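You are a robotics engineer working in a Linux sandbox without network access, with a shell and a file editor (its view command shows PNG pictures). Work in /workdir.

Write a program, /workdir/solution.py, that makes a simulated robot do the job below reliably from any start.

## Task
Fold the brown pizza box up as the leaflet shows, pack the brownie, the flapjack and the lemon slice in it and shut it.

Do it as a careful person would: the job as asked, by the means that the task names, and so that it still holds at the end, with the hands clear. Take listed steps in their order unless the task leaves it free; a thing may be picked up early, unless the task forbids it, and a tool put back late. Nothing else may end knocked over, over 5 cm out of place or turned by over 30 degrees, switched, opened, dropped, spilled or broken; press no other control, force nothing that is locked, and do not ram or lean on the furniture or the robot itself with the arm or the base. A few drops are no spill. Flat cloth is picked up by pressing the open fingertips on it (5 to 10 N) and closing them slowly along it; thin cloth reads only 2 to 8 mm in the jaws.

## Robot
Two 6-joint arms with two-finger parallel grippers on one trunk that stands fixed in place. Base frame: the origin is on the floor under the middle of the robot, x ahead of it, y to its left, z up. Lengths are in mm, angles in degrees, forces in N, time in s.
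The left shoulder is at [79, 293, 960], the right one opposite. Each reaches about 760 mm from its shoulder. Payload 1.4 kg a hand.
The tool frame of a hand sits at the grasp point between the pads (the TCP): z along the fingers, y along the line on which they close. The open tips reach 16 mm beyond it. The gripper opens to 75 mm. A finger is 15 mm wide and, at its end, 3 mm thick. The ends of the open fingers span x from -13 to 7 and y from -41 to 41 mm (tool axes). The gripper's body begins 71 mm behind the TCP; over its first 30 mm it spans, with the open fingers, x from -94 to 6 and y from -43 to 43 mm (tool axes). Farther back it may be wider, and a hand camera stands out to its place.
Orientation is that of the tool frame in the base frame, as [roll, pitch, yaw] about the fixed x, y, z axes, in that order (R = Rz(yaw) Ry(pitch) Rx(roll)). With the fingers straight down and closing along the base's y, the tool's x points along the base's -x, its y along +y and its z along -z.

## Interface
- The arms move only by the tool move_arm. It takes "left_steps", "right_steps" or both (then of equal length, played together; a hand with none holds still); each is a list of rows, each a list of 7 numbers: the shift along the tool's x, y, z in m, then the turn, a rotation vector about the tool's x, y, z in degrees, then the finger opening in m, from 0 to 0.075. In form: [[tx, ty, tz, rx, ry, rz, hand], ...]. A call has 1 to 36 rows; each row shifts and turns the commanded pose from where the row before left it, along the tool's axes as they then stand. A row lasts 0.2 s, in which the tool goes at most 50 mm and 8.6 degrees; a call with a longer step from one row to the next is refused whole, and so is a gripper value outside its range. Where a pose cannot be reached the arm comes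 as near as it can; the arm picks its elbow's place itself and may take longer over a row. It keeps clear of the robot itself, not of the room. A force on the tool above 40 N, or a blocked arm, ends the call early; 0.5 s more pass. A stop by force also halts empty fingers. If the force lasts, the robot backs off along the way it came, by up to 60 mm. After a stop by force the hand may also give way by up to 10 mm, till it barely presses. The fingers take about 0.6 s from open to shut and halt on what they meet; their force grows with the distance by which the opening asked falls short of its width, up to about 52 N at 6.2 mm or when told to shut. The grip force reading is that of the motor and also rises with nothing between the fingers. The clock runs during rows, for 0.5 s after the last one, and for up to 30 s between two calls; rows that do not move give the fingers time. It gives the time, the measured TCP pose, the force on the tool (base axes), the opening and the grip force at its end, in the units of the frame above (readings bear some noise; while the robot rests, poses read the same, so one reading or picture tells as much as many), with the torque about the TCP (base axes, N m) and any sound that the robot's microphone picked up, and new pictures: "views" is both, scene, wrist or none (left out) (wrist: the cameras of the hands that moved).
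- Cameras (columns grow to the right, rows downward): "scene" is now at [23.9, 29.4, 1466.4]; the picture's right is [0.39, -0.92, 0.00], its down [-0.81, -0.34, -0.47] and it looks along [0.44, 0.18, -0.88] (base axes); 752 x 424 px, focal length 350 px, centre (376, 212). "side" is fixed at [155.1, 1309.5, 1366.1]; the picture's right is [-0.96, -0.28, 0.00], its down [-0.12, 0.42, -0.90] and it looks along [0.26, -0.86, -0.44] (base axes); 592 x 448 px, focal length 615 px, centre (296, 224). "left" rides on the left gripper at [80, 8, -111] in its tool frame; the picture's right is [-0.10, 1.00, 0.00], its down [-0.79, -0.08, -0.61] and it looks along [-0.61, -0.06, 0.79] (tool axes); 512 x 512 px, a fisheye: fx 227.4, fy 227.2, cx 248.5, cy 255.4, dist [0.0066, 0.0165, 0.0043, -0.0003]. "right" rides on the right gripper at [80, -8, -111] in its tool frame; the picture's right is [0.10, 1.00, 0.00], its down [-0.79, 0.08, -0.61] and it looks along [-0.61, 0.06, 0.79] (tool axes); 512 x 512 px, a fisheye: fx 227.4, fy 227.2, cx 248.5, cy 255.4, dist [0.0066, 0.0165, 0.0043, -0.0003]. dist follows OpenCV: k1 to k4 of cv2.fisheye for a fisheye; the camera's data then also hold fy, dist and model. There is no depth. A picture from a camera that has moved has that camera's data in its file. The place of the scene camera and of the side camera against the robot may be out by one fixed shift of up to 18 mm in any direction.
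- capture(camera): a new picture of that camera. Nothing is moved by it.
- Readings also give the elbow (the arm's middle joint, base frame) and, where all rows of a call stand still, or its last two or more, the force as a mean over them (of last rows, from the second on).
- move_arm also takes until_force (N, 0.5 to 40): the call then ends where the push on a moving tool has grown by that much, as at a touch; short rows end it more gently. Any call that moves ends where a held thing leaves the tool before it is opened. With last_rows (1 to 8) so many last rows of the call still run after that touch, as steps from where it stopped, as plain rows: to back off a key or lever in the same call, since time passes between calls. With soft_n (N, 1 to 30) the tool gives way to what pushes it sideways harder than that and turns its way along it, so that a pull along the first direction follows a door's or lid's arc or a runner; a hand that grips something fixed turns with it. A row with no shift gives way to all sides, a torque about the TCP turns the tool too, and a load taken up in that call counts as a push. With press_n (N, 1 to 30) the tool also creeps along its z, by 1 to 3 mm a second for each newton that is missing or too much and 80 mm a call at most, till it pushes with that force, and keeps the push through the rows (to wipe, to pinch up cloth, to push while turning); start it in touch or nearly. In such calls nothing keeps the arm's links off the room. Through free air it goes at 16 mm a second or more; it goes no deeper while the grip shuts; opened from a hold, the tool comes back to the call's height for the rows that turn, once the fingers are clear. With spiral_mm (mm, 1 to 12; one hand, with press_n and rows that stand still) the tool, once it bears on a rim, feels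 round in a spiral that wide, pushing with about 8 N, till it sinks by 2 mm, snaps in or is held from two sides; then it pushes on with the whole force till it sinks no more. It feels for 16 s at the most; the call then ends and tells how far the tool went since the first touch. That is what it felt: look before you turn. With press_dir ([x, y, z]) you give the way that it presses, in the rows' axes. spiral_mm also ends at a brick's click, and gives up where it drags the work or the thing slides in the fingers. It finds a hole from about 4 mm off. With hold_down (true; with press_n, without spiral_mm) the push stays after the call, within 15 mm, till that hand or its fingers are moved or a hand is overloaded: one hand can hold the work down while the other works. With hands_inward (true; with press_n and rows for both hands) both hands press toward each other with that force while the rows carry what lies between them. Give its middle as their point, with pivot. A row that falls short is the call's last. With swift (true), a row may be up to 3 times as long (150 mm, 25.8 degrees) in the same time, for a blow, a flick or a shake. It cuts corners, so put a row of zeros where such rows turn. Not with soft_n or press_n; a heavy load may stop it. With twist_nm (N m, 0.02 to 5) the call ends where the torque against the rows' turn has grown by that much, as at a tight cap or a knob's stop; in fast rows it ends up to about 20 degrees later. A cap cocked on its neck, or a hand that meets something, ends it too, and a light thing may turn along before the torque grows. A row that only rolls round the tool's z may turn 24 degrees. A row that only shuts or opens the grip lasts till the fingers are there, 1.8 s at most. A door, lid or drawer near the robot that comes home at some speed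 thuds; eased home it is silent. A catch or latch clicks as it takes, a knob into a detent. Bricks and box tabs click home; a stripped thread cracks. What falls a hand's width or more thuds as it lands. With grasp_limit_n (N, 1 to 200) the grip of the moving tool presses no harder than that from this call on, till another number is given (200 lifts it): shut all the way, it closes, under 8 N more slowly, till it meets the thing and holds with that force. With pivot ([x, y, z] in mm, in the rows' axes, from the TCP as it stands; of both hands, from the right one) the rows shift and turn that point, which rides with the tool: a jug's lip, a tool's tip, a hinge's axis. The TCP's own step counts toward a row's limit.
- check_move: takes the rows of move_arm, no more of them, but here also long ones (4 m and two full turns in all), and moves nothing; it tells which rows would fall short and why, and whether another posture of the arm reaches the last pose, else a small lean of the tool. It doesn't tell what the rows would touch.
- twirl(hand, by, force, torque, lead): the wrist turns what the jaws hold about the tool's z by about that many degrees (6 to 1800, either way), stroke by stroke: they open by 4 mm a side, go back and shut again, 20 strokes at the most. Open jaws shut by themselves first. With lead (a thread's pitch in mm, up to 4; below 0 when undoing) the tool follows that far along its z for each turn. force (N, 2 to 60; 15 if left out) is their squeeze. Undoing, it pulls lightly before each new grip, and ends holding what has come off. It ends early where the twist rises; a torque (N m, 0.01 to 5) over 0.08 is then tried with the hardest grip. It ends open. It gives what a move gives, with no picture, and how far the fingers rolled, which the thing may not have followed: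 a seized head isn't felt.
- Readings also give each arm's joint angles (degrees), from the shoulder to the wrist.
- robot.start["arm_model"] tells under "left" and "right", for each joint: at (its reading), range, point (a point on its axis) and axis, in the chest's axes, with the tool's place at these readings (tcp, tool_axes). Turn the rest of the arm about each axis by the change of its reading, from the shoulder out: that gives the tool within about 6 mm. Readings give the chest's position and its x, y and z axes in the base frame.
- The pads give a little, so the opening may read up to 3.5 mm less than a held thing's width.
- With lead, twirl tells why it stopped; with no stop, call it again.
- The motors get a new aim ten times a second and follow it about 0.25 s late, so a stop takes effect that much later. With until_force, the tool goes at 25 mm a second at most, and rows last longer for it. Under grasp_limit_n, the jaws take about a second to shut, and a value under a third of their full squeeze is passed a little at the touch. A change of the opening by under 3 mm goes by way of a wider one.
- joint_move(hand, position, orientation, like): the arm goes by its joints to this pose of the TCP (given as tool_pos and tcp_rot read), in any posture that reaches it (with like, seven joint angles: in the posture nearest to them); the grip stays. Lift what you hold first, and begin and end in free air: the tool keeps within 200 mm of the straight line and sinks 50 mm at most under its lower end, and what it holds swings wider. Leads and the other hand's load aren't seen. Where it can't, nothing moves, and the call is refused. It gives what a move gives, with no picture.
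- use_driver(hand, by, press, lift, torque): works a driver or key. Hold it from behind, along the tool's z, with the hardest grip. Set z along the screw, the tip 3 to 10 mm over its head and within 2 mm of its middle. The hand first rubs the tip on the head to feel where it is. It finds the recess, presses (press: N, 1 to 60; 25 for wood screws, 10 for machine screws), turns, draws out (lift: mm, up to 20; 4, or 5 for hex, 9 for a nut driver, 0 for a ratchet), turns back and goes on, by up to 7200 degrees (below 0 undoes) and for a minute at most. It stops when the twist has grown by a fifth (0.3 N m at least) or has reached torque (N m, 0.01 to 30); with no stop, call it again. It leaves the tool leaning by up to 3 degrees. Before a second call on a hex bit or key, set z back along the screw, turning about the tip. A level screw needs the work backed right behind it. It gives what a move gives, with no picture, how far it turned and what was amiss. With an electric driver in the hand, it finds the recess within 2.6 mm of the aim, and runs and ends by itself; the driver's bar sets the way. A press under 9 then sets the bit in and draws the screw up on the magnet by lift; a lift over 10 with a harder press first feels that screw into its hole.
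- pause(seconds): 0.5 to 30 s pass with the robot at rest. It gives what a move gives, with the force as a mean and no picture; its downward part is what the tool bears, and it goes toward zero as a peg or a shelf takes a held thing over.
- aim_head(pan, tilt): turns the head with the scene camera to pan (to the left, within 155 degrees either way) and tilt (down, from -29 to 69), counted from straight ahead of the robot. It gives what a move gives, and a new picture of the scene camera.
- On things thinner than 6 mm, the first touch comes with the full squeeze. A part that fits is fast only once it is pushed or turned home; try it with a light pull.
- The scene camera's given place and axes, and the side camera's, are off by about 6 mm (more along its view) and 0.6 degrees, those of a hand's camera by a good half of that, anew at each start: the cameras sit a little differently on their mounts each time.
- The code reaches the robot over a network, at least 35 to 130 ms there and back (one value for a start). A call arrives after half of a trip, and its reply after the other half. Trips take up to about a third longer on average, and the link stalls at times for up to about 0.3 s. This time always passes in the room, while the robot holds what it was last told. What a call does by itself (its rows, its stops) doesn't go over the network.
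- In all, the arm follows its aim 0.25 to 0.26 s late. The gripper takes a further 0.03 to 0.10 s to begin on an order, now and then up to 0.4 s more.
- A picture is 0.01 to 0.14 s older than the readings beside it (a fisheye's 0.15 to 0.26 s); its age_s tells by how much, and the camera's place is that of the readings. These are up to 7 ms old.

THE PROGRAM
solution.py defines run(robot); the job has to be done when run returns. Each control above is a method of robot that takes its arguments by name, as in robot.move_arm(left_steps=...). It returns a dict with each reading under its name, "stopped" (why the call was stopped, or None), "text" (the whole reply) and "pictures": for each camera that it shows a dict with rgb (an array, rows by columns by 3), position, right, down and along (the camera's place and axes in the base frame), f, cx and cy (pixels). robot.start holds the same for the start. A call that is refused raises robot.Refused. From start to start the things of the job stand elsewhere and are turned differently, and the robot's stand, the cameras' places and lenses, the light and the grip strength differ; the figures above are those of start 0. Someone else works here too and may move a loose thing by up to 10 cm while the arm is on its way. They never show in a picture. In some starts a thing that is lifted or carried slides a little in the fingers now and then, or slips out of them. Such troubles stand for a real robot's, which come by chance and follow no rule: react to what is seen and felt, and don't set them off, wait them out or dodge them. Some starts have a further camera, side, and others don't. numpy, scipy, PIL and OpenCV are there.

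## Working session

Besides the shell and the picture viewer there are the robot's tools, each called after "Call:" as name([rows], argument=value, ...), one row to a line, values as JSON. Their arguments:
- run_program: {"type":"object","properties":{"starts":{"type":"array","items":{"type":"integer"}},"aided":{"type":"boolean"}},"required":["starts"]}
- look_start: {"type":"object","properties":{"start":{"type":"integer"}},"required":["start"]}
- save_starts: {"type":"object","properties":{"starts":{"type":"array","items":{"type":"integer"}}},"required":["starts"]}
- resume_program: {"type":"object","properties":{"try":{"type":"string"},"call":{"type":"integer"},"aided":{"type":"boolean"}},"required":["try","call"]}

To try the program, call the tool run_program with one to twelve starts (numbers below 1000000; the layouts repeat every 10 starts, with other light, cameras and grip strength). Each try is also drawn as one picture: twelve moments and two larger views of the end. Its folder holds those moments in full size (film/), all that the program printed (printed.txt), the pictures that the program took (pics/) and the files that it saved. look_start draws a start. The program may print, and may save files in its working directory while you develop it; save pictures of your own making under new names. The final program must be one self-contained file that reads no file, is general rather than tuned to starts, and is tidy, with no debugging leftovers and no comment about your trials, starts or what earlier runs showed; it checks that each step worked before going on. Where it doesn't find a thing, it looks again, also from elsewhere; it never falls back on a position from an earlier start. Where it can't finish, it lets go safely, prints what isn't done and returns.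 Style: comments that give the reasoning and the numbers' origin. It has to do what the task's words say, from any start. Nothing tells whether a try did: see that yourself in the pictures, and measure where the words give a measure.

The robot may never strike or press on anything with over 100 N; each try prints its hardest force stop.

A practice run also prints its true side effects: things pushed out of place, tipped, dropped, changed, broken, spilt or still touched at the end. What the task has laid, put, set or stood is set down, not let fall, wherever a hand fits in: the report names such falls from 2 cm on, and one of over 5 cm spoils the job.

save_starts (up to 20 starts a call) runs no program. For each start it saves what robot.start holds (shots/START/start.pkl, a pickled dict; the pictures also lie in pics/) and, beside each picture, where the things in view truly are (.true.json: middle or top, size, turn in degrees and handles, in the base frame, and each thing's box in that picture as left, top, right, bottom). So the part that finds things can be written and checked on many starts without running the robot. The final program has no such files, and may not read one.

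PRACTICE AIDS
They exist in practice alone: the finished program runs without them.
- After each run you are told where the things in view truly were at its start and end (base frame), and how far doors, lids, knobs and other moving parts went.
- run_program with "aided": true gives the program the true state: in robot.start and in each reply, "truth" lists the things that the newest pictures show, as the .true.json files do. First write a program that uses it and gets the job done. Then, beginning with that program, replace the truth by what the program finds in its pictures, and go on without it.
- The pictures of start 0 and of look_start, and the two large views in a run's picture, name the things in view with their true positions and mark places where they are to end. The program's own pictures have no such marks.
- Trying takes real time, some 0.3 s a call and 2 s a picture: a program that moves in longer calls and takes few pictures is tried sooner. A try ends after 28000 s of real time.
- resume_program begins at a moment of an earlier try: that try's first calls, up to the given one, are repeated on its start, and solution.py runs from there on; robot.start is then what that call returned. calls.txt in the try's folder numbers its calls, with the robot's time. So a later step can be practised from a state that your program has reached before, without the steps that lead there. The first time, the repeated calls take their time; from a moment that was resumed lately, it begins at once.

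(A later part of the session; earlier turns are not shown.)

```bash
cd /workdir/dev; cat c_see.py
```

```text
# ---------------------------------------------------------------- seeing

# Colours as the logs of red over blue ("warmth") and of red over green: light and shade leave these as they are.
COLOURS = {'grey': (0, 0), 'card': (0.42, 0.16), 'brownie': (0.42, 0.28), 'flapjack': (0.93, 0.32), 'lemon slice': (1.04, 0.13)}
CAKES = ('brownie', 'flapjack', 'lemon slice')
WARM = 0.22      # half way from grey to card


class View:
    """A picture with its camera's place p and axes R (columns: right, down, along)."""

    def __init__(self, picture):
        self.lens = {k: v for k, v in picture.items() if k in ('f', 'fy', 'cx', 'cy', 'dist')}
        self.lens['cx'] -= 0.5       # the arrays count from a pixel's middle, the lens from its corner
        self.lens['cy'] -= 0.9
        self.p = vec(*picture['position'])
        self.R = Rotation.from_matrix(np.c_[picture['right'], picture['down'], picture['along']]).as_matrix()
        self.rgb = gaussian_filter(np.asarray(picture['rgb'], np.float32), (0.6, 0.6, 0))
        # Most bright things in view (table, wall, leaflet) are grey, which tells the exposure and the colour cast.
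        logs = np.log(self.rgb + 4)
        logs -= np.median(logs[logs[..., 2] > np.percentile(logs[..., 2], 85)], 0)
        self.blue, self.hue = logs[..., 2], logs[..., :1] - logs[..., :0:-1]
        self.warmth = self.hue[..., 0]
        dark = (self.blue < -0.8) & (self.warmth < 0.15)      # the hands, and what is in their way
        self.robot = cv2.dilate(cv2.morphologyEx(dark.astype(np.float32), cv2.MORPH_OPEN, np.ones((3, 3))), np.ones((5, 5)))

    def coloured(self, name):
        """Where the picture has a thing's colour."""
        hue = gaussian_filter(self.hue, (0.8, 0.8, 0))
        off = {n: np.linalg.norm((hue - c) * (1, 2), axis=2) for n, c in COLOURS.items()}
        return np.float32((off[name] == np.min(list(off.values()), 0)) & (off[name] < 0.3))

    def pixels(self, P):
        x, y, z = np.moveaxis((P - self.p) @ self.R, -1, 0)
        L = self.lens
        if 'dist' in L:
            r = np.hypot(x, y) + 1e-9
            t = np.arctan2(r, z)
            s = t * np.polyval([*L['dist'][::-1], 1], t * t) / r
        else:
            s = 1 / np.maximum(z, 1e-3)
        return np.stack([L['cx'] + L['f'] * x * s, L['cy'] + L.get('fy', L['f']) * y * s], -1)

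    def ray(self, u, v):
        L = self.lens
        x, y = (u - L['cx']) / L['f'], (v - L['cy']) / L.get('fy', L['f'])
        if 'dist' not in L:
            return self.R @ unit((x, y, 1))
        t = r = np.hypot(x, y) + 1e-9
        for _ in range(12):
            t = r / np.polyval([*L['dist'][::-1], 1], t * t)
        return self.R @ vec(np.sin(t) * x / r, np.sin(t) * y / r, np.cos(t))

    def shows(self, uv):
        h, w = self.warmth.shape
        ok = (uv[..., 0] > 4) & (uv[..., 0] < w - 5) & (uv[..., 1] > 4) & (uv[..., 1] < h - 5)
        if 'dist' in self.lens:
            ok &= np.hypot(uv[..., 0] - self.lens['cx'], uv[..., 1] - self.lens['cy']) < 248
        return ok


def sample(image, uv):
    return map_coordinates(image, [uv[..., 1], uv[..., 0]], order=1, mode='nearest')


def rims(thing, sides, pick):
    """Outline points in the room, each on the given side of its face's thickness."""
    R, t = thing.poses()
    face = thing.faces.face[pick]
    return np.einsum('nij,nj->ni', R[face], thing.faces.at[pick] + sides[:, None] * UP) + t[face]


class Outline:
    """Where a camera should see a thing's faces end in front of something else."""

    def __init__(self, thing, view, only=None):
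        faces = thing.faces
        R, t = thing.poses()
        pick = np.nonzero(np.isin(faces.face, range(len(R)) if only is None else only))[0]
        P, N = rims(thing, np.zeros(len(pick)), pick), R[faces.face[pick], :, 2]
        O = np.einsum('nij,nj->ni', R[faces.face[pick]], faces.out[pick])
        w = np.cross(P - view.p, np.cross(N, O))
        w *= (np.where(np.sum(w * O, 1) < 0, -1, 1) / (np.linalg.norm(w, axis=1) + 1e-9))[:, None]
        sides = faces.half * np.sign(np.sum(w * N, 1))
        P = P + sides[:, None] * N
        # A ray just outside the outline has to pass every face, or meet it well behind.
        rays = P + 1.5 * w - view.p
        behind = np.full(len(P), np.inf)
        for Rk, tk, hull in zip(R, t, faces.hulls):
            eye, d = (view.p - tk) @ Rk, rays @ Rk
            far = -eye[2] / np.where(abs(d[:, 2]) < 1e-9, 1e-9, d[:, 2])
            inside = ((eye[:2] + far[:, None] * d[:, :2]) @ hull[:, :2].T + hull[:, 2] < 0.5).all(1)
            behind = np.where(inside & (far > 0), np.minimum(behind, (far - 1) * np.linalg.norm(rays, axis=1)), behind)
        uv = view.pixels(P)
        keep = (behind > 12) & view.shows(uv)
        self.view, self.pick, self.sides, self.uv = view, pick[keep], sides[keep], uv[keep]
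        self.clear = np.isinf(behind[keep])
        along = view.pixels(P[keep] + np.cross(N, O)[keep]) - self.uv
        self.m = np.c_[along[:, 1], -along[:, 0]] / (np.linalg.norm(along, axis=1)[:, None] + 1e-9)
        self.m *= np.where(np.sum(self.m * (view.pixels((P + w)[keep]) - self.uv), 1) < 0, -1, 1)[:, None]

    def steps(self, reach):
        """The best step across the outline within so many pixels: its place, its height, and whether
        the thing shows there at all. Card and cakes are darker in blue than the table, and a cut
        edge is darker than the card behind it."""
        view, s = self.view, np.arange(-reach - 3.5, reach + 3.51, 0.5)
        X = self.uv[:, None] + s[None, :, None] * self.m[:, None]
        along = self.m[:, None, ::-1] * (1.5, -1.5)
        blue = sum(sample(view.blue, X + k * along) for k in (-1, 0, 1)) / 3
        warm = sample(view.warmth, X)
        inner, outer = warm[:, :-12], warm[:, 12:]
        score = (blue[:, 8:-4] - blue[:, 4:-8]) * (inner > WARM) * np.where(self.clear[:, None], inner - outer > 0.15, outer > WARM)
        k, rows = (np.minimum(score, 0.25 + 0.3 * score) * (1 - 0.3 * (s[6:-6] / (reach + 1)) ** 2)).argmax(1), np.arange(len(X))
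        k = k.clip(1, score.shape[1] - 2)
        a, b, c = score[rows, k - 1], score[rows, k], score[rows, k + 1]
        d = s[6:-6][k] + np.clip(0.25 * (a - c) / np.minimum(a - 2 * b + c, -1e-6), -0.5, 0.5)
        hidden = sample(view.robot, self.uv) > 0.3
        return self.uv + d[:, None] * self.m, np.where(hidden, 0, b), ~hidden


def agreement(thing, views, only=None, reach=1.0):
    """Of the outline's points that show, how many have an edge under them, and how many there are."""
    found = [Outline(thing, view, only).steps(reach) for view in views]
    return sum(np.clip(height / 0.16, 0, 1).sum() for _, height, _ in found), sum(shown.sum() for _, _, shown in found)


def refine(thing, views, spread, reaches=(6, 3, 1.5), only=None):
    """Fits a thing's place and some of its angles to the edges in the pictures. `spread` tells by how
    much each of them may be off: 'place' (x, y, yaw), or a crease."""
    names = [n for n in spread if n != 'place']
    start = np.r_[thing.place, [thing.angles[n] for n in names]]
    size = np.r_[spread['place'], [spread[n] for n in names]]

    def posed(x):
        return thing.moved(x[:3], **dict(zip(names, x[3:])))
    x = start
    for reach in reaches:
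        marks = []
        for view in views:
            line = Outline(posed(x), view, only)
            found, height, _ = line.steps(reach)
            ok = height > 0.1
            marks.append((view, line.sides[ok], line.pick[ok], found[ok], line.m[ok] * np.where(line.clear[ok], 1, 0.5)[:, None]))

        def misfit(x):
            now = posed(x)
            return np.concatenate([np.sum((view.pixels(rims(now, sides, pick)) - found) * m, 1)
                                   for view, sides, pick, found, m in marks] + [(x - start) / size])
        x = least_squares(misfit, x, loss='cauchy', f_scale=max(0.5, reach / 4), x_scale=size, max_nfev=25).x
    return posed(x)


def scan(box, views, name, least=0):
    """Tries a crease at all angles, the front and the back wall together with the creases that hang on
    them. The likeliest few are fitted, and that is kept whose edges are then best seen."""
    # Unless the inner wall is right in, the front wall springs back by 40 degrees or more.
    tries = {'front': [dict(front=a, top=b / 2, inner=b / 2) for a in range(0, 51, 5) for b in range(0, 121, 10)]
             + [dict(front=90, top=80, inner=100)],
             'back': [dict(back=a, lid=b) for a in range(0, 96, 6) for b in range(0, 97, 4)]
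             }.get(name, [{name: a} for a in range(least, 88 if 'side' in name else 125 if 'ear' in name else 100, 3)])

    def merit(box, reach=1.5):
        hits, count = agreement(box, views, family(name), reach)
        return hits - 0.45 * count
    boxes = [box.moved(**angles) for angles in tries]
    if len(tries[0]) > 1:
        spread = {'place': (3, 3, 2), **dict.fromkeys(tries[0], 5.0)}
        boxes = [refine(b, views, spread, (4, 2)) for b in sorted(boxes, key=lambda b: merit(b, 4))[-5:]]
    return max(boxes, key=merit)


CELL = 3.0      # mm a pixel in pictures of the table from straight above


def from_above(view, low, high):
    """Points of a patch of the table, where they lie in the picture, and whether they show."""
    x, y = np.meshgrid(np.arange(low[0], high[0], CELL), np.arange(low[1], high[1], CELL))
    P = np.stack([x, y, np.full_like(x, TABLE)], -1)
    uv = view.pixels(P)
    return P, uv, view.shows(uv) & ((P - view.p) @ view.R[:, 2] > 0)


def shadow(thing, view, low, shape, grow=0.0):
    """The part of a patch of the table that a thing hides from a camera."""
    mask = np.zeros(shape, np.uint8)
    for P in thing.corners():
        d = P - view.p
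        d[:, 2] = np.minimum(d[:, 2], -30)
        flat = view.p[:2] + d[:, :2] * ((TABLE - view.p[2]) / d[:, 2:])
        cv2.fillPoly(mask, [np.round((flat - low) / CELL * 16).astype(np.int32)], 1, shift=4)
    return cv2.distanceTransform(1 - mask, cv2.DIST_L2, 3) * CELL <= grow


def search(thing, view, within, turns, others=()):
    """Slides the thing's shape over the table, at each of the turns. Returns the best place and a score
    of 1 at most: how much of a 12 mm rim inside its outline is dark or brown, and outside it is not,
    times the share of its middle that has its colour."""
    size = 12 * CELL + max(np.linalg.norm(P[:, :2] - thing.place[:2], axis=1).max() + 1.5 * (P[:, 2].max() - TABLE) for P in thing.corners())
    low = thing.place[:2] - size
    P, uv, shown = from_above(view, low - within, low + 2 * size + within)
    solid = np.float32((view.warmth > WARM) | (view.blue < -0.55))
    if thing.name == 'card':      # cakes count as part of the box, since they may lie in it
        own = np.float32(view.warmth > WARM)
    else:                         # for a cake, card and the other cakes count as ground
        own = view.coloured(thing.name)
        solid *= 1 - cv2.morphologyEx(sum(view.coloured(n) for n in ('card', *CAKES) if n != thing.name), cv2.MORPH_OPEN, np.ones((5, 5)))
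    shown &= sample(view.robot * (1 - cv2.dilate(own, np.ones((9, 9)))), uv) < 0.5
    for other in others:
        shown &= ~shadow(other, view, low - within, shown.shape, 6)
    solid, own = (2 * sample(solid, uv) - 1) * shown, np.where(shown, sample(own, uv), 0.3)

    def mean(image, weight):
        return cv2.matchTemplate(np.float32(image), np.float32(weight / abs(weight).sum()), cv2.TM_CCORR)
    best = (-np.inf, None)
    for spin in turns:
        mask = shadow(thing.moved(thing.place + (0, 0, spin)), view, low, (int(2 * size / CELL),) * 2).astype(np.uint8)
        inside, outside = (cv2.distanceTransform(m, cv2.DIST_L2, 3) * CELL for m in (mask, 1 - mask))
        score = mean(solid, np.where(mask, inside < 13, -1.0 * (outside < 13))) * np.minimum(1.4 * mean(own, 1.0 * (inside > 9)), 1)
        row, column = np.unravel_index(score.argmax(), score.shape)
        if score.max() > best[0]:
            best = score.max(), thing.moved(thing.place + (*(vec(column, row) * CELL - within), spin))
    return best[1], best[0]


def table_edges(view):
    """The x of the table's near edge and the y of its right end: long straight steps from grey up to white."""
    P, uv, shown = from_above(view, (170, -650), (700, 500))
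    blue = sample(view.blue, uv)
    grey = shown & (sample(view.warmth, uv) < WARM)

    def edge(blue, grey):
        step = np.clip(blue[:, 4:] - blue[:, :-4], 0, 0.3) * (grey[:, 4:] & grey[:, :-4] & (blue[:, 4:] > -0.35))
        return gaussian_filter(step.sum(0), 1).argmax() + 2
    near = edge(blue, grey)
    return P[0, near, 0], P[edge(blue[:200, near:].T, grey[:200, near:].T), 0, 1]


def fit_camera(view, box, shift, spin, reaches):
    """Moves a camera, which may be out by so many mm and degrees, until the flat blank's outline falls
    on its picture. Returns the fit's information matrix, or None where the outline is not there."""
    prior = np.repeat((shift, spin), 3) / 0.3      # against a scatter of 0.3 pixels
    start, x = (view.p, view.R), np.zeros(6)

    def place(x):
        view.p, view.R = start[0] + x[:3], turn(x[3:]) @ start[1]
    for reach in reaches:
        line = Outline(box, view)
        found, height, _ = line.steps(reach)
        ok = height > 0.15
        P = rims(box, line.sides[ok], line.pick[ok])

        def misfit(x):
            place(x)
            return np.r_[np.sum((view.pixels(P) - found[ok]) * line.m[ok], 1), x / prior]
        fit = least_squares(misfit, x, loss='cauchy', f_scale=max(0.5, reach / 6))
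        x = fit.x
        place(x)
    if np.sum(abs(fit.fun[:-6]) < 0.7) < max(70, 0.65 * ok.sum()):
        place(np.zeros(6))
        return None
    return fit.jac.T @ fit.jac


def tip_offset(view, p, R, gap):
    """How far the fingers' ends lie from where the camera's data put them (tool axes).
    Each finger's end is the topmost point of a dark shape; it is the corner at x = 7."""
    rays = []
    half = gap / 2 + 1.5
    for s in (-1, 1):
        guess = view.pixels(p + R @ vec(7, s * half, 16))
        u, v = np.meshgrid(np.arange(-14, 14, 0.25), np.arange(-14, 14, 0.25))
        grey = sample(view.rgb[..., 0], np.stack([u + guess[0], v + guess[1]], -1))
        dark, light = np.percentile(grey, 3), np.median(grey[:40])
        shape = grey < (dark + light) / 2
        count, label = cv2.connectedComponents(shape.astype(np.uint8))
        if light < 1.7 * dark or not shape[-1].any():
            return None
        shape = label == np.bincount(label[-1][shape[-1]]).argmax()
        top = np.nonzero(shape.any(1))[0][0]
        if top < 4 or top > 96:
            return None
        rays.append(view.ray(guess[0] + u[top:top + 4][shape[top:top + 4]].mean(), guess[1] + v[top, 0]))
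    far = np.linalg.lstsq(np.c_[-rays[0], rays[1]], 2 * half * R[:, 1], rcond=None)[0]
    return R.T @ (view.p + (far[0] * rays[0] + far[1] * rays[1]) / 2 - p) - vec(7, 0, 16)


# How far an arm's faults may be expected to go: joint zeros, base, camera (degrees and mm).
FAULT_SIZE = vec(1.5, 1.5, 1.5, 2.5, 2, 2.5, 6, 6, 6, 1, 1, 1, 4, 4, 4, 1, 1, 2)


def calibrate(arms, places, sightings):
    """Fits both arms' faults, and the places where the blank has lain, to the hand cameras' views of it."""
    def misfit(x):
        boxes, out = [Box(*place) for place in x[36:].reshape(-1, 3)], []
        for hand, q, way, (lens_p, lens_R), k, (p_in_box, R_in_box), weight in sightings:
            p, R = arms[hand].mount(q, way, x[:18] if hand == 'left' else x[18:36])
            out.append(weight @ np.r_[p + R @ lens_p - boxes[k].at(*p_in_box), turn_of(R @ lens_R @ (boxes[k].R @ R_in_box).T)])
        return np.r_[np.ravel(out), x[:36] / np.tile(FAULT_SIZE, 2), (x[36:] - np.ravel(places)) / 30]

    fit = least_squares(misfit, np.r_[arms['left'].fault, arms['right'].fault, np.ravel(places)], loss='soft_l1', f_scale=2, ftol=1e-4)
    arms['left'].fault, arms['right'].fault = fit.x[:18], fit.x[18:36]
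    LOG('resid', fit.fun[:6 * len(sightings)].reshape(-1, 6).std(0))   #D
    return list(fit.x[36:].reshape(-1, 3))
```

```bash
cd /workdir/dev; cat d_job0.py
```

```text
# ---------------------------------------------------------------- looking about

def heading(deg):
    return vec(cosd(deg), sind(deg), 0)


def outward(hand, p):
    return unit((np.asarray(p) - (60, 300 * SIDE[hand], 0)) * (1, 1, 0))


def hand_axes(hand, p, out=0.0, aside=0.0, roll=0.0):
    """Fingers down at p, leaning away from the shoulder by `out`, to the left by `aside`, and rolled."""
    e = outward(hand, p)
    z = np.tan(np.radians(out)) * e + np.tan(np.radians(aside)) * np.cross(UP, e) - UP
    return frame(z, -e) @ turn(UP * roll)


# Postures for the survey, spread over those of the work: the tip's place from the blank's middle
# (ahead, toward the hand's own side, up), then the hand's lean, lean aside and roll.
POSTURES = ((-60, 60, 150, 5, 0, 0), (-20, -10, 100, 30, -20, 50), (-40, 100, 110, 10, 20, -50),
            (0, 0, 200, 5, 0, 0), (20, 40, 90, 35, 20, 0), (-80, 20, 90, -5, -15, -20), (-50, -30, 120, 25, 10, 60))


class Eyes(Body):
    """Adds the cameras, and what they have shown."""

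    def __init__(self, robot):
        super().__init__(robot)
        self.box, self.cakes = None, {}
        self.scene = None              # the scene camera's pose, once it has been checked against the hands'
        self.sightings, self.places, self.tips = [], [], {h: [] for h in HANDS}

    def hand_view(self, hand):
        """A picture from a hand's camera, placed by what is known of the arm's faults."""
        arm = self.arms[hand]
        view = View(self.call('capture', camera=hand)['pictures'][hand])
        _, _, p, R = links(hand, arm.q)
        view.mount = R.T @ (view.p - p), R.T @ view.R
        p, R = arm.mount(arm.q, arm.way, arm.fault)
        view.p, view.R, view.tool = p + R @ view.mount[0], R @ view.mount[1], (p, R)
        keep(self, view, hand)   #D
        return view

    def scene_view(self):
        view = View(self.call('capture', camera='scene')['pictures']['scene'])
        view.p, view.R = self.scene or (view.p, view.R)
        keep(self, view, 'scene')   #D
        return view

    def park_way(self, hand):
        p = vec(270, 430 * SIDE[hand], 960)
        return Way(p, hand_axes(hand, p, 5), speed=45, free=True)

    def park(self, *hands):
        self.move(**{h: self.park_way(h) for h in hands})

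    def look_way(self, hand, p, out=5.0, aside=0.0, roll=0.0):
        """Open fingers over p, so that the camera sees what lies there; nearer and more aslant if need be."""
        for lean in np.arange(out, 60, 2):
            R = hand_axes(hand, p, lean, aside, roll)
            if self.arms[hand].solve(p, R)[1] > 14:
                break
            p = p - 8 * outward(hand, p)
        return Way(p, R, 75, speed=45, free=True)

    def find_blank(self):
        """The flat blank in the scene camera's picture. The head turns only if it is not there."""
        for turned in (None, (25, 55), (-10, 55), (8, 45)):
            if turned:
                self.call('aim_head', pan=turned[0], tilt=turned[1])
                self.scene = None
            view = self.scene_view()
            blank, score = search(Box(480, 150, 0), view, vec(220, 320), np.arange(-60, 61, 5))
            if score > 0.35:
                return refine(blank, [view], {'place': (20, 20, 10)}, (4, 2, 1.5)), view
        raise Failed('the flat box is nowhere to be seen')

    def sight(self, hand, way):
        """Looks at the blank from one posture and notes where that puts the camera and the fingers."""
        arm = self.arms[hand]
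        self.move(**{hand: way}, rest=2)
        view = self.hand_view(hand)
        tip = tip_offset(view, *view.tool, arm.opening)
        if tip is not None:
            self.tips[hand].append(tip)
        fits = []
        # The blank's straight edges lie so close together that a fit may settle on the wrong ones: two starts are tried.
        for blank in (self.box, search(self.box, view, vec(75, 75), np.arange(-12, 13, 3))[0]):
            seen = copy.copy(view)
            info = fit_camera(seen, blank, 20, 6, (22, 14, 8, 5, 3))
            hits, count = agreement(blank, [seen])
            if info is not None and hits > 0.62 * count:
                fits.append((hits / count, info, (blank.local(seen.p), blank.R.T @ seen.R)))
        LOG(hand, 'tip', tip, 'fit', [round(f[0], 2) for f in fits])   #D
        if fits:
            _, info, pose = max(fits, key=lambda fit: fit[0])
            # A picture's own scatter (half a pixel), and what the arm's model cannot follow.
            spread = np.linalg.inv(info) * 0.25 + np.diag(vec(0.4, 0.4, 0.4, 0.1, 0.1, 0.1) ** 2)
            self.sightings.append((hand, arm.q.copy(), arm.way.copy(), view.mount, len(self.places) - 1,
                                   pose, np.linalg.inv(np.linalg.cholesky(spread))))

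    def survey(self, postures):
        """Each hand looks at the flat blank, whose shape is known, from several postures. That gives the
        arms' faults, and then the scene camera's. It counts only if the blank lay still meanwhile."""
        self.park(*HANDS)
        self.box = self.find_blank()[0]
        for _ in range(3):
            self.places.append(self.box.place)
            old = len(self.sightings)
            for hand, s in SIDE.items():
                for x, y, z, out, aside, roll in postures:
                    self.sight(hand, self.look_way(hand, self.box.at(0, 0, z) + (x, s * y, 0), out, s * aside, s * roll))
                p, R = self.arms[hand].aim
                self.move(**{hand: [Way(p + 40 * UP, R), self.park_way(hand)]})
            self.box, view = self.find_blank()
            if self.box.distance(self.places[-1]) > 3:
                del self.sightings[old:]
            elif all(sum(s[0] == h for s in self.sightings) > 1 and self.tips[h] for h in HANDS):
                break
        else:
            raise Failed('the hand cameras do not find the flat box')
        self.places = calibrate(self.arms, self.places, self.sightings)
        for hand, arm in self.arms.items():
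            # The pads' rounded ends reach 2 mm beyond the corner that the camera sees.
            arm.fingers = np.median(self.tips[hand], 0) + 2 * UP
            arm.aim = arm.pose(arm.aim_q + PLAY * arm.way)
        self.box.place = self.places[-1]
        if fit_camera(view, self.box, 15, 0.8, (12, 6, 3, 2)) is not None:
            self.scene = view.p, view.R
        self.edge, self.end = table_edges(view)
        gauge(self)   #D

    def get_ready(self):
        """From this pose of the head the scene camera sees the whole of the table that is in reach."""
        self.park(*HANDS)
        self.call('aim_head', pan=8, tilt=58)
        self.scene = None
        self.survey(POSTURES[:3])

    def fit_box(self, views, unsure=()):
        """The box as the pictures show it, or None. `unsure` are creases that may stand at any angle."""
        best, most, angles = None, 0, self.box.angles
        # Till the roll holds them, standing sides may have been pushed outward, though not flat.
        least = {n: 51 for n in ('side+', 'side-') if angles[n] > 40 and angles['front'] < 80}
        unsure = {**least, **dict.fromkeys(unsure, 0)}
        rock = {'rock': 3.0} if angles['rock'] else {}
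        found = search(self.box, views[0], vec(130, 130), np.arange(-24, 25, 4))[0]
        sure = [k for k in range(len(PANELS)) if not any(k in family(name) for name in unsure)]
        for box in [found] if self.box.distance(found.place) < 8 else [self.box, found]:
            box = refine(box, views, {'place': (10, 10, 5), **rock}, (8, 4), sure)
            for name in unsure:
                box = scan(box, views, name, unsure[name])
            # The roll holds the sides and the ears; till then they may give, as the back and the lid do after it.
            loose = ('back', 'lid') if box.angles['front'] > 80 else [n for n in CREASES if abs(box.angles[n]) > 5]
            box = refine(box, views, {'place': (5, 5, 3), **rock, **dict.fromkeys(loose, 3.0), **dict.fromkeys(unsure, 5.0)}, (4, 2, 1.5))
            hits, count = agreement(box, views)
            LOG('   fit', round(hits), count)   #D
            if hits > max(most, 0.4 * count, 40):
                best, most = box, hits
        return best

    def look(self, *unsure, hand='left', y=25.0, also=()):
        """Looks down on the box, from elsewhere if that does not show it, and takes over what is seen."""
        for shift in ((0, 0, 0), (-50, 50 * SIDE[hand], 20), (-50, -50, 20)):
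            self.move(**{hand: self.look_way(hand, self.box.at(0, y * SIDE[hand], 195) + shift)}, rest=2)
            view = self.hand_view(hand)
            box = self.fit_box([view, *also], unsure)
            if box:
                self.box = box
                versus(self, 'look')   #D
                self.park(hand)
                return view
        raise Failed('the box is not where it was')

    def seen_in(self, view):
        """The box, with its creases as they are known, where a picture shows it; the old one if that fits better."""
        seen = refine(search(self.box, view, vec(130, 130), np.arange(-24, 25, 6))[0], [view], {'place': (10, 10, 5)}, (8, 4, 2))
        near = refine(self.box, [view], {'place': (6, 6, 3)}, (8, 4, 2))
        LOG('   confirm', seen.place - self.box.place, near.place - self.box.place, [round(agreement(b, [view])[0]) for b in (seen, near, self.box)])   #D
        return max((self.box, near, seen), key=lambda box: agreement(box, [view])[0] / (1.25 if box is seen else 1))

    def confirm(self, hand):
        """A last look from just above: someone may have moved the box while the hand was on its way.
        The two hands' cameras may disagree by 8 mm or so, which is no cause for alarm."""
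        seen = self.seen_in(self.hand_view(hand))
        if self.box.distance(seen.place) > 15:
            self.box = seen
            raise Failed('the box has been moved')
        return seen

    def put_down(self):
        """Sets down what the hands hold up, before they let go of it."""

    def draw_back(self, hand):
        """Lets go and rises clear of the box, toward the hand's own shoulder."""
        arm = self.arms[hand]
        p, R = arm.pose()
        if np.linalg.norm(p - self.park_way(hand).p) < 20:
            return
        if arm.opening > arm.gap + 1:
            self.release(hand, Way(p, R, min(arm.opening + 30, 75)), grasp_limit_n=200)
        rise = [Way(p + z * UP - 0.2 * z * outward(hand, p), R, speed=20) for z in range(20, 121, 20)]
        self.move(**{hand: [w for w in rise if w.p[2] < TABLE + 220 and arm.solve(w.p, R)[1] > 5] + [self.park_way(hand)]})

    def withdraw(self):
        """Takes both hands safely off the work. Where one is in the other's way, that one goes on the second round."""
        for step, *hand in [(self.put_down,)] + [(self.draw_back, hand) for hand in HANDS * 2]:
            try:
                step(*hand)
            except (Failed, self.robot.Refused) as why:
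                print('drawing back:', why)
                LOG('!! drawing back', why)   #D

    def attempt(self, what, step):
        """Whether a step runs to its end. If it does not, the hands are drawn back."""
        try:
            step()
            return True
        except (Failed, self.robot.Refused) as why:
            print('%s: %s' % (what, why))
            LOG('!!', what, why)   #D
            self.withdraw()
            return False

    def insist(self, what, done, step, check, tries=6):
        """Does a step, looks, and does it again until the look shows that it has worked."""
        for _ in range(tries):
            if done():
                return
            self.attempt(what, step)
            if not self.attempt('checking on ' + what, check):
                check()
        if not done():
            raise Failed(what + ' did not work')
```

```bash
cd /workdir/dev; sed -n 1,220p f_fold.py
```

```text
# ---------------------------------------------------------------- folding the base

EARS_PLACE = (415, 112, 2)


def fold_axes(box, name, lean, flip=1, pitch=0.0):
    """Jaws across a crease, fingers square to the parent panel, then leaning the way that it folds."""
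    _, A, _, N = crease(box, name)
    return turn(A * lean) @ frame(-N, A * flip) @ turn((0, pitch, 0))


def lowest(R, gap=0.0):
    """How far the lowest corner of the fingers' ends lies below their middle."""
    return max(-(R @ vec(x, y, 0))[2] for x in (-6, 7) for y in (-gap / 2 - 3, gap / 2 + 3))


class Flap:
    """Poses of shut fingers at the free edge of a flap that swings up about a crease of the base."""

    def __init__(self, box, name, length, along, flip, pitch=0.0):
        self.box, self.name, self.length, self.flip, self.pitch = box, name, length, flip, pitch
        self.C, self.A, self.O, _ = crease(box, name, along)
        self.force = 245 / length
        self.under = min(length / 5.5, 25)

    def way(self, angle, tilt, under=0.0, off=0.0, z=0.0, inward=0.0, fold=0.0, down=0.0, **more):
        d = turn(self.A * angle) @ self.O
        n = np.cross(self.A, d)
        p = self.C + self.length * d - FACE * n - under * (UP if angle < 90 else d) + (off + 3) * self.O + z * UP
        pitch = self.pitch * min((p[2] - TABLE) / 85, 1)
        return Way(p, fold_axes(self.box, self.name, tilt, self.flip, pitch), 0, push=fold * n - inward * d - down * UP, **more)


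class Folder(Eyes):
    def least_lean(self, hand, points, roll=0.0, aside=0.0):
        """The least lean from the shoulder at which a hand gets to all the points with room to spare."""
        for lean in np.arange(0, 61, 2.0):
            if all(self.arms[hand].solve(p, hand_axes(hand, p, lean, aside, roll))[1] > 14 for p in points):
                return lean
        raise Failed('the %s hand cannot reach %s' % (hand, np.round(points[0])))

    def slide(self, goal, press=8.0):
        start = self.box.place
        goal = goal + np.clip(0.25 * (goal - start), (-5, -5, -5), (5, 5, 5))
        boxes = [Box(*place) for place in np.linspace(start, goal, int(self.box.distance(goal) / 8) + 2)]
        hover, come, drag, leave = {}, {}, {}, {}
        near = (-40, -170) if self.box.angles['front'] + self.curl() < 15 else (-25, -55)      # on the front flap while it lies flat
        for hand, spot in (('left', (8, 128, FACE)), ('right', (*near, FACE))):
            points = [b.at(*spot) for b in boxes]
            lean = self.least_lean(hand, [p + 80 * UP for p in points])
            axes = [hand_axes(hand, p, lean) for p in points]
            points = [p + lowest(R) * UP for p, R in zip(points, axes)]
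            hover[hand] = Way(points[0] + 80 * UP, axes[0], 0, free=True)
            come[hand] = [Way(points[0] + 8 * UP, axes[0], speed=20), Way(points[0], axes[0], speed=4), Way(points[0], axes[0], push=-press * UP)]
            drag[hand] = [Way(p, R, push=press * (0.45 * unit(p - o) - UP)) for p, o, R in zip(points[1:], points, axes[1:])]
            drag[hand].append(Way(points[-1], axes[-1], push=-press * UP))
            leave[hand] = [Way(points[-1], axes[-1]), Way(points[-1] + 90 * UP, axes[-1])]
        self.move(**hover, rest=2)
        self.confirm('left')
        self.move(**come)
        self.move(**drag, rest=2)
        self.box.place = goal
        for h in HANDS: where(self, h, 'slid')   #D
        self.move(**leave)
        self.park('right')

    def bring(self, *goal, within=12):
        self.insist('sliding the box', lambda: self.box.distance(goal) < within, lambda: self.slide(vec(*goal)), self.look)

    def hold(self, hand, spot, out, aside=0.0, roll=0.0, press=16.0, gap=0.0):
        """Pins the blank to the table with the fingers' ends."""
        p = self.box.at(*spot, FACE)
        R = hand_axes(hand, p, out, aside, roll)
        p = p + lowest(R, gap) * UP
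        self.move(**{hand: Way(p + 85 * UP, R, gap, free=True)}, rest=2)
        self.confirm(hand)
        self.move(**{hand: [Way(p + 8 * UP, R, speed=25), Way(p, R, speed=4), Way(p, R, push=-press * UP)]})
        self.pin = hand, p, R, press

    def brace(self, force):
        """The pinning hand's order for taking a sideways force as well."""
        hand, p, R, press = self.pin
        return {hand: Way(p, R, push=force - press * UP)}

    def unpin(self):
        hand, p, R, _ = self.pin
        self.move(**{hand: [Way(p, R), Way(p + 85 * UP, R)]})
        self.park(hand)

    def bears(self, hand, flap):
        """Whether the fingers still push on the flap: once they slip off, the arm catches up with its order."""
        arm = self.arms[hand]
        LOG('   bears', (links(hand, arm.q)[2] - links(hand, arm.told)[2]) @ flap.O)   #D
        return (links(hand, arm.q)[2] - links(hand, arm.told)[2]) @ flap.O > 8

    def back_off(self, hand, flap):
        p, R = self.arms[hand].pose()
        self.move(**{hand: [Way(p, R), Way(p + 25 * UP, R), flap.way(0, 0, off=12, z=p[2] - TABLE + 25)]}, **self.brace(0 * UP))

    def lift_edge(self, hand, flap, end, until, rise, shove=9.5):
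        """Runs the fingers' ends along the table into the edge of a flat flap, and draws the edge up by friction."""
        way = end.way
        self.move(**{hand: [way(0, 7, off=9, z=70, free=True), way(0, 7, off=9, z=8, speed=20)]})
        self.settle(hand, within=2)
        self.move(**{hand: [way(0, 7, off=8, speed=4), way(0, 7, off=8, down=3), way(0, 7, down=3, inward=1, speed=4)]}, rest=0)
        self.move(**{hand: way(0, 7, down=2.5, inward=shove)}, **self.brace(shove / 3 * flap.O))
        where(self, hand, 'engaged')   #D
        self.move(**{hand: [way(t, 7, z=min(t / 2, rise), inward=shove, fold=0.8 * end.force * min(t / 12, 0.9 + t / 180))
                            for t in np.linspace(0, until, 15)[1:]]})
        where(self, hand, 'lifted'); show(self, 'lifted', hand)   #D
        if self.bears(hand, flap):
            angle = np.degrees(np.arcsin(min((self.arms[hand].pose()[0] - end.C)[2] / end.length, 1)))
            self.move(**{hand: [way(angle, 7, fold=0.4 * end.force), way(angle / 2, 3, off=12)]}, **self.brace(0 * UP))
        else:
            self.back_off(hand, flap)

    def scoop(self, hand, flap, end, until, rise, lifted):
        """Gets a flat flap up to about 55 degrees. Friction on its edge lifts `end`, the flap or its last
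        part, far enough for a crease to take a set; then the fingers come again, behind the edge."""
        way, inward = flap.way, 2.5 + 0.85 * flap.force
        for attempt in range(4):
            if lifted and not attempt:
                self.move(**{hand: way(0, -5, off=10, z=70, free=True)})
            else:
                self.lift_edge(hand, flap, end, until, rise)
            self.move(**{hand: [way(0, -5, off=10, z=10, speed=15), way(0, -5, off=8, down=1, speed=5), way(0, -5, down=1, speed=6),
                                way(0, -5, down=1, inward=inward)]}, **self.brace(0.4 * inward * flap.O))
            where(self, hand, 'under'); show(self, '', hand)   #D
            self.move(**{hand: [way(t, -5, min(flap.under, t), inward=inward * np.interp(t, (20, 45), (1, 0.6)),
                                    fold=flap.force * np.clip((t - 9) / 15, 0, 1)) for t in range(6, 55, 4)]})
            where(self, hand, 'second'); show(self, 'second', hand)   #D
            if self.bears(hand, flap):
                return
            self.back_off(hand, flap)
        raise Failed('the %s would not come up' % flap.name)

    def push_home(self, hand, toward, most):
        """Pushes harder until the tip has got as far as it was told to. The arm gives about 5 mm a newton."""
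        arm = self.arms[hand]
        (p, R), push, more = arm.aim, arm.push[:3], 0
        for _ in range(4):
            short = -self.miss(hand) @ toward
            if short < 1.5 or more >= most:
                break
            more = min(more + 0.3 + 0.2 * short, most)
            self.move(**{hand: Way(p, R, push=push + more * toward)})

    def raise_side(self, name, hand, along, flip, pin):
        flap, first = Flap(self.box, name, 53.2, along, flip), self.box.angles[name]
        way = flap.way
        self.move(**{hand: way(0, 5, off=12, z=100, free=True)})
        self.hold(*pin)
        if first < 40:
            self.scoop(hand, flap, flap, 42, 4, first > 9)
            self.move(**{hand: [way(t, -5, 8, inward=max(0, (75 - t) / 10), fold=4.6) for t in np.arange(60, 125, 8)]})
        else:      # a side that has been up before pushes back like a spring
            self.move(**{hand: [way(first, -5, 14, off=18, z=45), way(first, -5, 14, off=18, speed=15)]
                         + [way(t, -5, np.interp(t, (100, 124), (14, 10)), fold=4.6 * min((t - first) / 55, 1)) for t in np.linspace(first, 124, 9)]})
        where(self, hand, 'over'); show(self, 'over', hand)   #D
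        self.move(**{hand: [way(t, -5, 8, fold=4.6 + (t - 122) / 25) for t in range(130, 149, 6)]}, **self.brace(1.5 * flap.O))
        self.push_home(hand, turn(flap.A * 238) @ flap.O, 4)
        where(self, hand, 'home'); show(self, 'home', hand)   #D
        self.call('pause', seconds=10)
        self.move(**{hand: [way(t, -5, 8, fold=(t - 80) / 20) for t in (135, 115, 95)] + [way(80, -5, 5, off=8), way(80, -2, off=8, z=50)]},
                  **self.brace(0 * UP))
        self.park(hand)
        self.unpin()
        # Its ears have been bent outward a little, against the table.
        self.box.angles.update({name: 87, 'front ear' + name[-1]: -8, 'back ear' + name[-1]: -8})

    def sides_place(self):
        """Turned so that each hand gets at one side; the near side's edge needs the table under it."""
        return max(417, self.edge + 95), 130, 38

    def place_blank(self):
        """The second survey is made where the folding will be done, so the arms are known best there."""
        self.bring(*self.sides_place())
        self.survey(POSTURES)

    def fold_sides(self):
        for name, how in (('side-', ('right', -72, 1, ('left', (8, -72), 27, -27, -23))),
                          ('side+', ('left', 70, -1, ('right', (-2, 70), 28, -3, -95)))):
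            def step():
                self.bring(*self.sides_place())
                self.raise_side(name, *how)
            self.insist('raising a side', lambda: self.box.angles[name] > 82, step, lambda: self.look(name))
            mark(self, name)   #D

    def push_ear(self, hand, name, roll, until=143):
        C, A, O, N = crease(self.box, name)
        C = C + A * (TABLE + 20 - C[2]) / A[2]
        R = hand_axes(hand, C, self.least_lean(hand, [C + 50 * turn(A * t) @ O + 40 * UP for t in (-30, 30, 90, 145)], roll), 0, roll)
        outer = -np.sign(R[:, 1] @ N)
        corners = [R @ vec(7, outer * y, -h) for h in (0, 28) for y in (15, 18 + 0.27 * h)]

        def way(angle, force=0.0, z=0.0, **more):
            d = turn(A * angle) @ O
            n = np.cross(A, d)
            r = np.interp(angle, (30, 90), (48, 43))
            return Way(C + r * d - (max(n @ c for c in corners) + FACE) * n - (d @ corners[0]) * d + z * UP, R, 30, push=force * n, **more)
        first = self.box.angles[name] - 16
        self.move(**{hand: [way(first, z=50, free=True), way(first, z=40)]})
        self.settle(hand, within=2)
        self.move(**{hand: [way(first, speed=15)] + [way(t, np.clip((t - first - 12) / 8, 0, 1.8)) for t in np.linspace(first + 10, until, 19)]})
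        where(self, hand, name); show(self, '', hand)   #D
        self.call('pause', seconds=8)
        self.move(**{hand: [way(until - 25, 1), way(95), way(65), way(65, z=55)]})

    def stand_corner(self, hand, name, roll):
        """Folding an ear pushes its side outward; a push on their corner stands it up again."""
        C, A, O, N = crease(self.box, name)
        inward = unit(N * (1, 1, 0))
        p = C + A * (TABLE + 20 - C[2]) / A[2] + 20 * UP - 6 * O - 7 * inward
        R = hand_axes(hand, p, self.least_lean(hand, [p - 18 * inward + 40 * UP], roll), 0, roll)
        self.move(**{hand: [Way(p - 18 * inward + 35 * UP, R, 0, free=True), Way(p - 18 * inward, R, speed=20), Way(p, R, speed=8),
                            Way(p + 5 * inward, R, push=3.5 * inward)]}, rest=4)
        where(self, hand, 'nudge'); show(self, '', hand)   #D
        self.move(**{hand: [Way(p - 15 * inward, R), Way(p - 15 * inward + 40 * UP, R)]})
```

```bash
cd /workdir/dev; sed -n 221,420p f_fold.py
```

```text
    def fold_ears(self):
        # The check looks from the box's other end: from straight above, an ear is only a line.
        for end, hand, rolls, pin, y in (('back ear', 'left', (-75, -100), ('right', (0, -82), 27), -60),
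                                         ('front ear', 'right', (90, 100), ('left', (0, 75), 20), 25)):
            def amiss():
                return [(s, roll) for s, roll in zip('+-', rolls) if self.box.angles[end + s] < 75 or self.box.angles['side' + s] < 80]

            def step():
                self.bring(*EARS_PLACE)
                self.hold(*pin, press=19, gap=70)
                for s, roll in amiss():
                    if self.box.angles[end + s] < 75:
                        self.push_ear(hand, end + s, roll)
                    self.stand_corner(hand, end + s, roll)
                    self.box.angles.update({end + s: 88, 'side' + s: 85})
                self.park(hand)
                self.unpin()
            self.insist('folding the ears in', lambda: not amiss(), step, lambda: self.look(end + '+', end + '-', y=y))
            mark(self, end)   #D

    def clicks(self):
        return self.heard.count('click')

    def curl(self):
        return self.box.angles['top'] + self.box.angles['inner']

    def pinch(self, hand, way, come, first, gap=60):
        """Brings the fingers round a flap's edge, by way of the angles `come`, and shuts them on it."""
        self.move(**{hand: [way(t, 48, gap, free=t == come[0]) for t in come]})
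        self.settle(hand, within=2)
        self.move(**{hand: way(first)})
        self.move(**{hand: way(first, gap=0)}, rest=4)
        fingers(self, hand, 'pinched'); show(self, '', hand)   #D
        if self.arms[hand].opening < 0.6:
            self.move(**{hand: way(first, 48)})
            raise Failed('the fingers did not get the card')

    def straighten_front(self):
        """A strip that has curled in an earlier go would only curl further under a push. So it is pinched,
        stood upright, and let spring back."""
        box = self.box

        def way(state, out=0.0, gap=None, **more):
            front, curl = state
            now = box.moved(front=front, top=curl, inner=0)
            R = fold_axes(box, 'front', np.clip(front + curl - 90, -42, 5), 1, -12)
            return Way(now.point('inner', -12, -184)[0] - out * R[:, 2], R, gap, **more)
        first = box.angles['front'], self.curl()
        self.pinch('right', way, [first], first, 44)
        self.move(right=[way(state, speed=8, push=min(state[0] / 25, 3) * box.R[:, 1]) for state in np.linspace(first, (90, -10), 16)[1:]])
        fingers(self, 'right', 'straight'); show(self, '', 'right', True)   #D
        self.call('pause', seconds=6)
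        self.move(right=[way(state) for state in np.linspace((90, -10), (38, 10), 8)[1:]])
        self.release('right', way((38, 10), gap=30))
        self.move(right=way((38, 10), 48))
        show(self, 'let go', 'right', True)   #D
        box.angles.update(front=31, top=min(first[1] / 2, 30), inner=0)

    def raise_front(self):
        """Stands the front wall against the ears, by the far edge of the strip that hangs on it."""
        box, flap = self.box, Flap(self.box, 'front', 111, -12, 1, -15)
        first, last = 60, 90
        if self.curl() > 40:
            self.straighten_front()
        if box.angles['front'] + self.curl() < 40:
            self.scoop('right', flap, Flap(box.moved(front=0, top=0), 'inner', 51.1, -12, 1), 50, 9, box.angles['front'] + self.curl() > 15)
        else:      # it has sprung back from an earlier go, and stands in an arch
            edge = box.point('inner', -12, -207.6)[0] - flap.C
            flap = Flap(box, 'front', np.linalg.norm(edge), -12, 1, -15)
            first = np.degrees(np.arctan2(edge[2], edge @ flap.O))
            last = first + 90 - box.angles['front']
            self.move(right=[flap.way(first, -5, 15, off=28, z=50, free=True), flap.way(first, -5, 15, off=28, speed=15)])
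        self.move(right=[flap.way(t, -5, 22, inward=np.interp(t, (40, 60, 80), (2.5, 2, 0)), fold=2.0) for t in np.linspace(first, last, 7)])
        where(self, 'right', 'up'); show(self, 'up', 'right'); mark(self, 'G'); induce(self, 'up')   #D

    def roll_over(self):
        """One finger's back leads the inner wall over; the jaws open so that the other stays outside the front wall."""
        (C, A, O, _), arm = crease(self.box, 'front', -12), self.arms['right']

        def way(t):
            d, n = turn(A * t) @ UP, turn(A * t) @ -O
            # The finger starts low on the 51 mm strip, as the soft arm may run ahead and off its edge.
            lead = C + WALL * UP + 6.9 * turn(A * t / 2) @ UP + np.interp(t, (30, 75), (29, 37)) * d - FACE * n
            tilt = np.interp(t, (0, 60, 90, 120, 160), (-5, -25, -25, -14, 0))
            inward = turn(A * tilt) @ -O
            lead = lead - np.interp(t, (70, 110), (3, 0)) * inward
            gap = max(((C - lead) @ O + FACE) / cosd(tilt) + np.interp(t, (0, 30, 55, 88, 115), (0, 26, 30, 15, 0)), 0)
            push = np.interp(t, (0, 15, 70), (2, 4.4, 5.2)) * (max(cosd(t), 0.1) * -O - 1.15 * sind(t) * UP)
            return Way(lead - gap / 2 * inward, fold_axes(self.box, 'front', tilt, 1, np.interp(t, (60, 150), (-15, -7.5))), gap, push=push)
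        for part in np.array_split(np.arange(7.5, 151, 7.5), 5):
            if part[-1] > self.curl():
                self.move(right=[way(t) for t in part if t > self.curl()])
                if part[-1] > 80:
                    self.push_home('right', -UP, 8)
                fingers(self, 'right', part[-1]); show(self, '', 'right'); induce(self, part[-1])   #D
                if part[-1] == 60 and self.miss('right') @ O > 11:
                    raise Failed('the finger slipped off the inner wall')
            if part[-1] == 90:
                self.unpin()
        # The tabs have to ride over the floor, and that takes the whole grip at the inner wall's very edge.
        # With 32 mm between them the fingers get down there before the tabs touch.
        for _ in range(3):
            p, R = arm.pose()[0], way(180).R
            p = vec(*(p - (32 - arm.opening) / 2 * O)[:2], TABLE + CARD + 1)
            self.move(right=Way(p, R, 32, speed=4, push=-7 * UP), rest=2)
            self.push_home('right', -UP, 8)
            fingers(self, 'right', 'low'); show(self, '', 'right')   #D
            self.move(right=[Way(p, R, push=-UP), Way(p + 6 * O, R, 18, speed=2), Way(p + 10 * O, R, 0)], rest=7)
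            fingers(self, 'right', 'squeezed'); show(self, '', 'right'); mark(self, 'H')   #D
            if arm.opening < 11:
                break
        if not 6 < arm.opening < 11:
            raise Failed('the inner wall did not close on the ears')
        self.box.angles.update({'front': 90, 'top': 80, 'inner': 100}, **{n: 90 for n in CREASES if 'side' in n or 'ear' in n})

    def lock_roll(self):
        """Begins with the roll in the jaws. The tabs lie over their slots only while it is squeezed, so the
        fingers slide down it with a light grip, and their friction draws the inner wall down."""
        arm = self.arms['right']
        p, R = arm.pose()
        high, low = vec(*p[:2], TABLE + 24), vec(*p[:2], TABLE + 4)
        if p[2] < TABLE + 15:
            self.release('right', Way(p, R, 26))
            self.move(right=Way(high, R, speed=8))
            self.move(right=Way(high, R, 0), rest=4)
        fingers(self, 'right', 'high'); show(self, '', 'right', True)   #D
        # The grip is eased in two steps, so that the hand does not drop.
        for goal, grip in ((high, 200), (high, 20), (low, 16)):
            if goal is high or self.clicks() < 2:
                self.move(right=Way(goal, R, push=-18 * UP, speed=4), rest=5, grasp_limit_n=grip)
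                fingers(self, 'right', 'slid'); show(self, '', 'right', True)   #D
        self.move(right=Way(arm.pose()[0], R), rest=2)
        p, R = arm.pose()
        self.release('right', Way(p, R, 45), grasp_limit_n=200)
        self.move(right=Way(vec(*p[:2], TABLE + 103), R))
        show(self, 'open', 'right', True)   #D
        if self.clicks() < 2:
            self.press_roll(vec(*p[:2], TABLE + 58))
        self.park('right')

    def press_roll(self, top):
        """Sets the shut fingers across the roll's top and bears down, for tabs that have caught but not clicked."""
        arm, Y = self.arms['right'], self.box.R[:, 1]
        top, across = top + Y, frame(-UP, -Y) @ turn((12, 0, 0))
        self.move(right=[Way(top + 45 * UP, across, 0), Way(top + 8 * UP, across)])
        self.settle('right', within=1)
        if arm.opening > 1:
            raise Failed('the inner wall has sprung up again')
        self.move(right=[Way(top, across, speed=3), Way(top, across, push=-4 * UP)])
        fingers(self, 'right', 'on top')   #D
        top = arm.pose()[0]
        for force in (12, 19):
            self.move(right=Way(top, across, push=-force * UP), rest=6)
            fingers(self, 'right', force)   #D
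            if self.clicks() > 1:
                break
        self.move(right=[Way(top, across), Way(top + 45 * UP, across)])

    def wall_way(self, z, **more):
        """The right hand's pose over the rolled wall."""
        return Way(self.box.at(-10, -93.2, z), self.box.R @ frame(-UP, (-1, 0, 0)) @ turn((0, -18, 0)), **more)

    def grip_wall(self, z):
        self.move(right=self.wall_way(110, gap=45, free=True), rest=2)
        self.box = self.confirm('right')
        self.move(right=self.wall_way(66))
        self.settle('right', within=2)
        self.move(right=self.wall_way(z, speed=15))
        self.settle('right', within=1.5)
        self.move(right=self.wall_way(z, gap=0), rest=4)
        fingers(self, 'right', 'wall')   #D
        if not 5 < self.arms['right'].opening < 12:
            raise Failed('the fingers did not get the front wall')

    def look_at_front(self):
        """From any one place the inner wall may be seen edge-on, so a loose one is looked at from two."""
        if self.clicks() > 1:
            return self.look()
        self.move(right=self.look_way('right', self.box.at(0, -190, 180)), rest=2)
        self.look('front', hand='right', also=[self.hand_view('right')])

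    def fold_front(self):
        def step():
            if self.curl() > 165:
                self.grip_wall(24)
            else:
                self.fold_ears()
                self.bring(*EARS_PLACE, within=22)
                self.hold('left', (0, 50), 10, gap=70)
                self.raise_front()
                self.roll_over()
            self.lock_roll()
        self.insist('locking the front wall', lambda: self.clicks() > 1 and self.curl() > 165, step, self.look_at_front)
```

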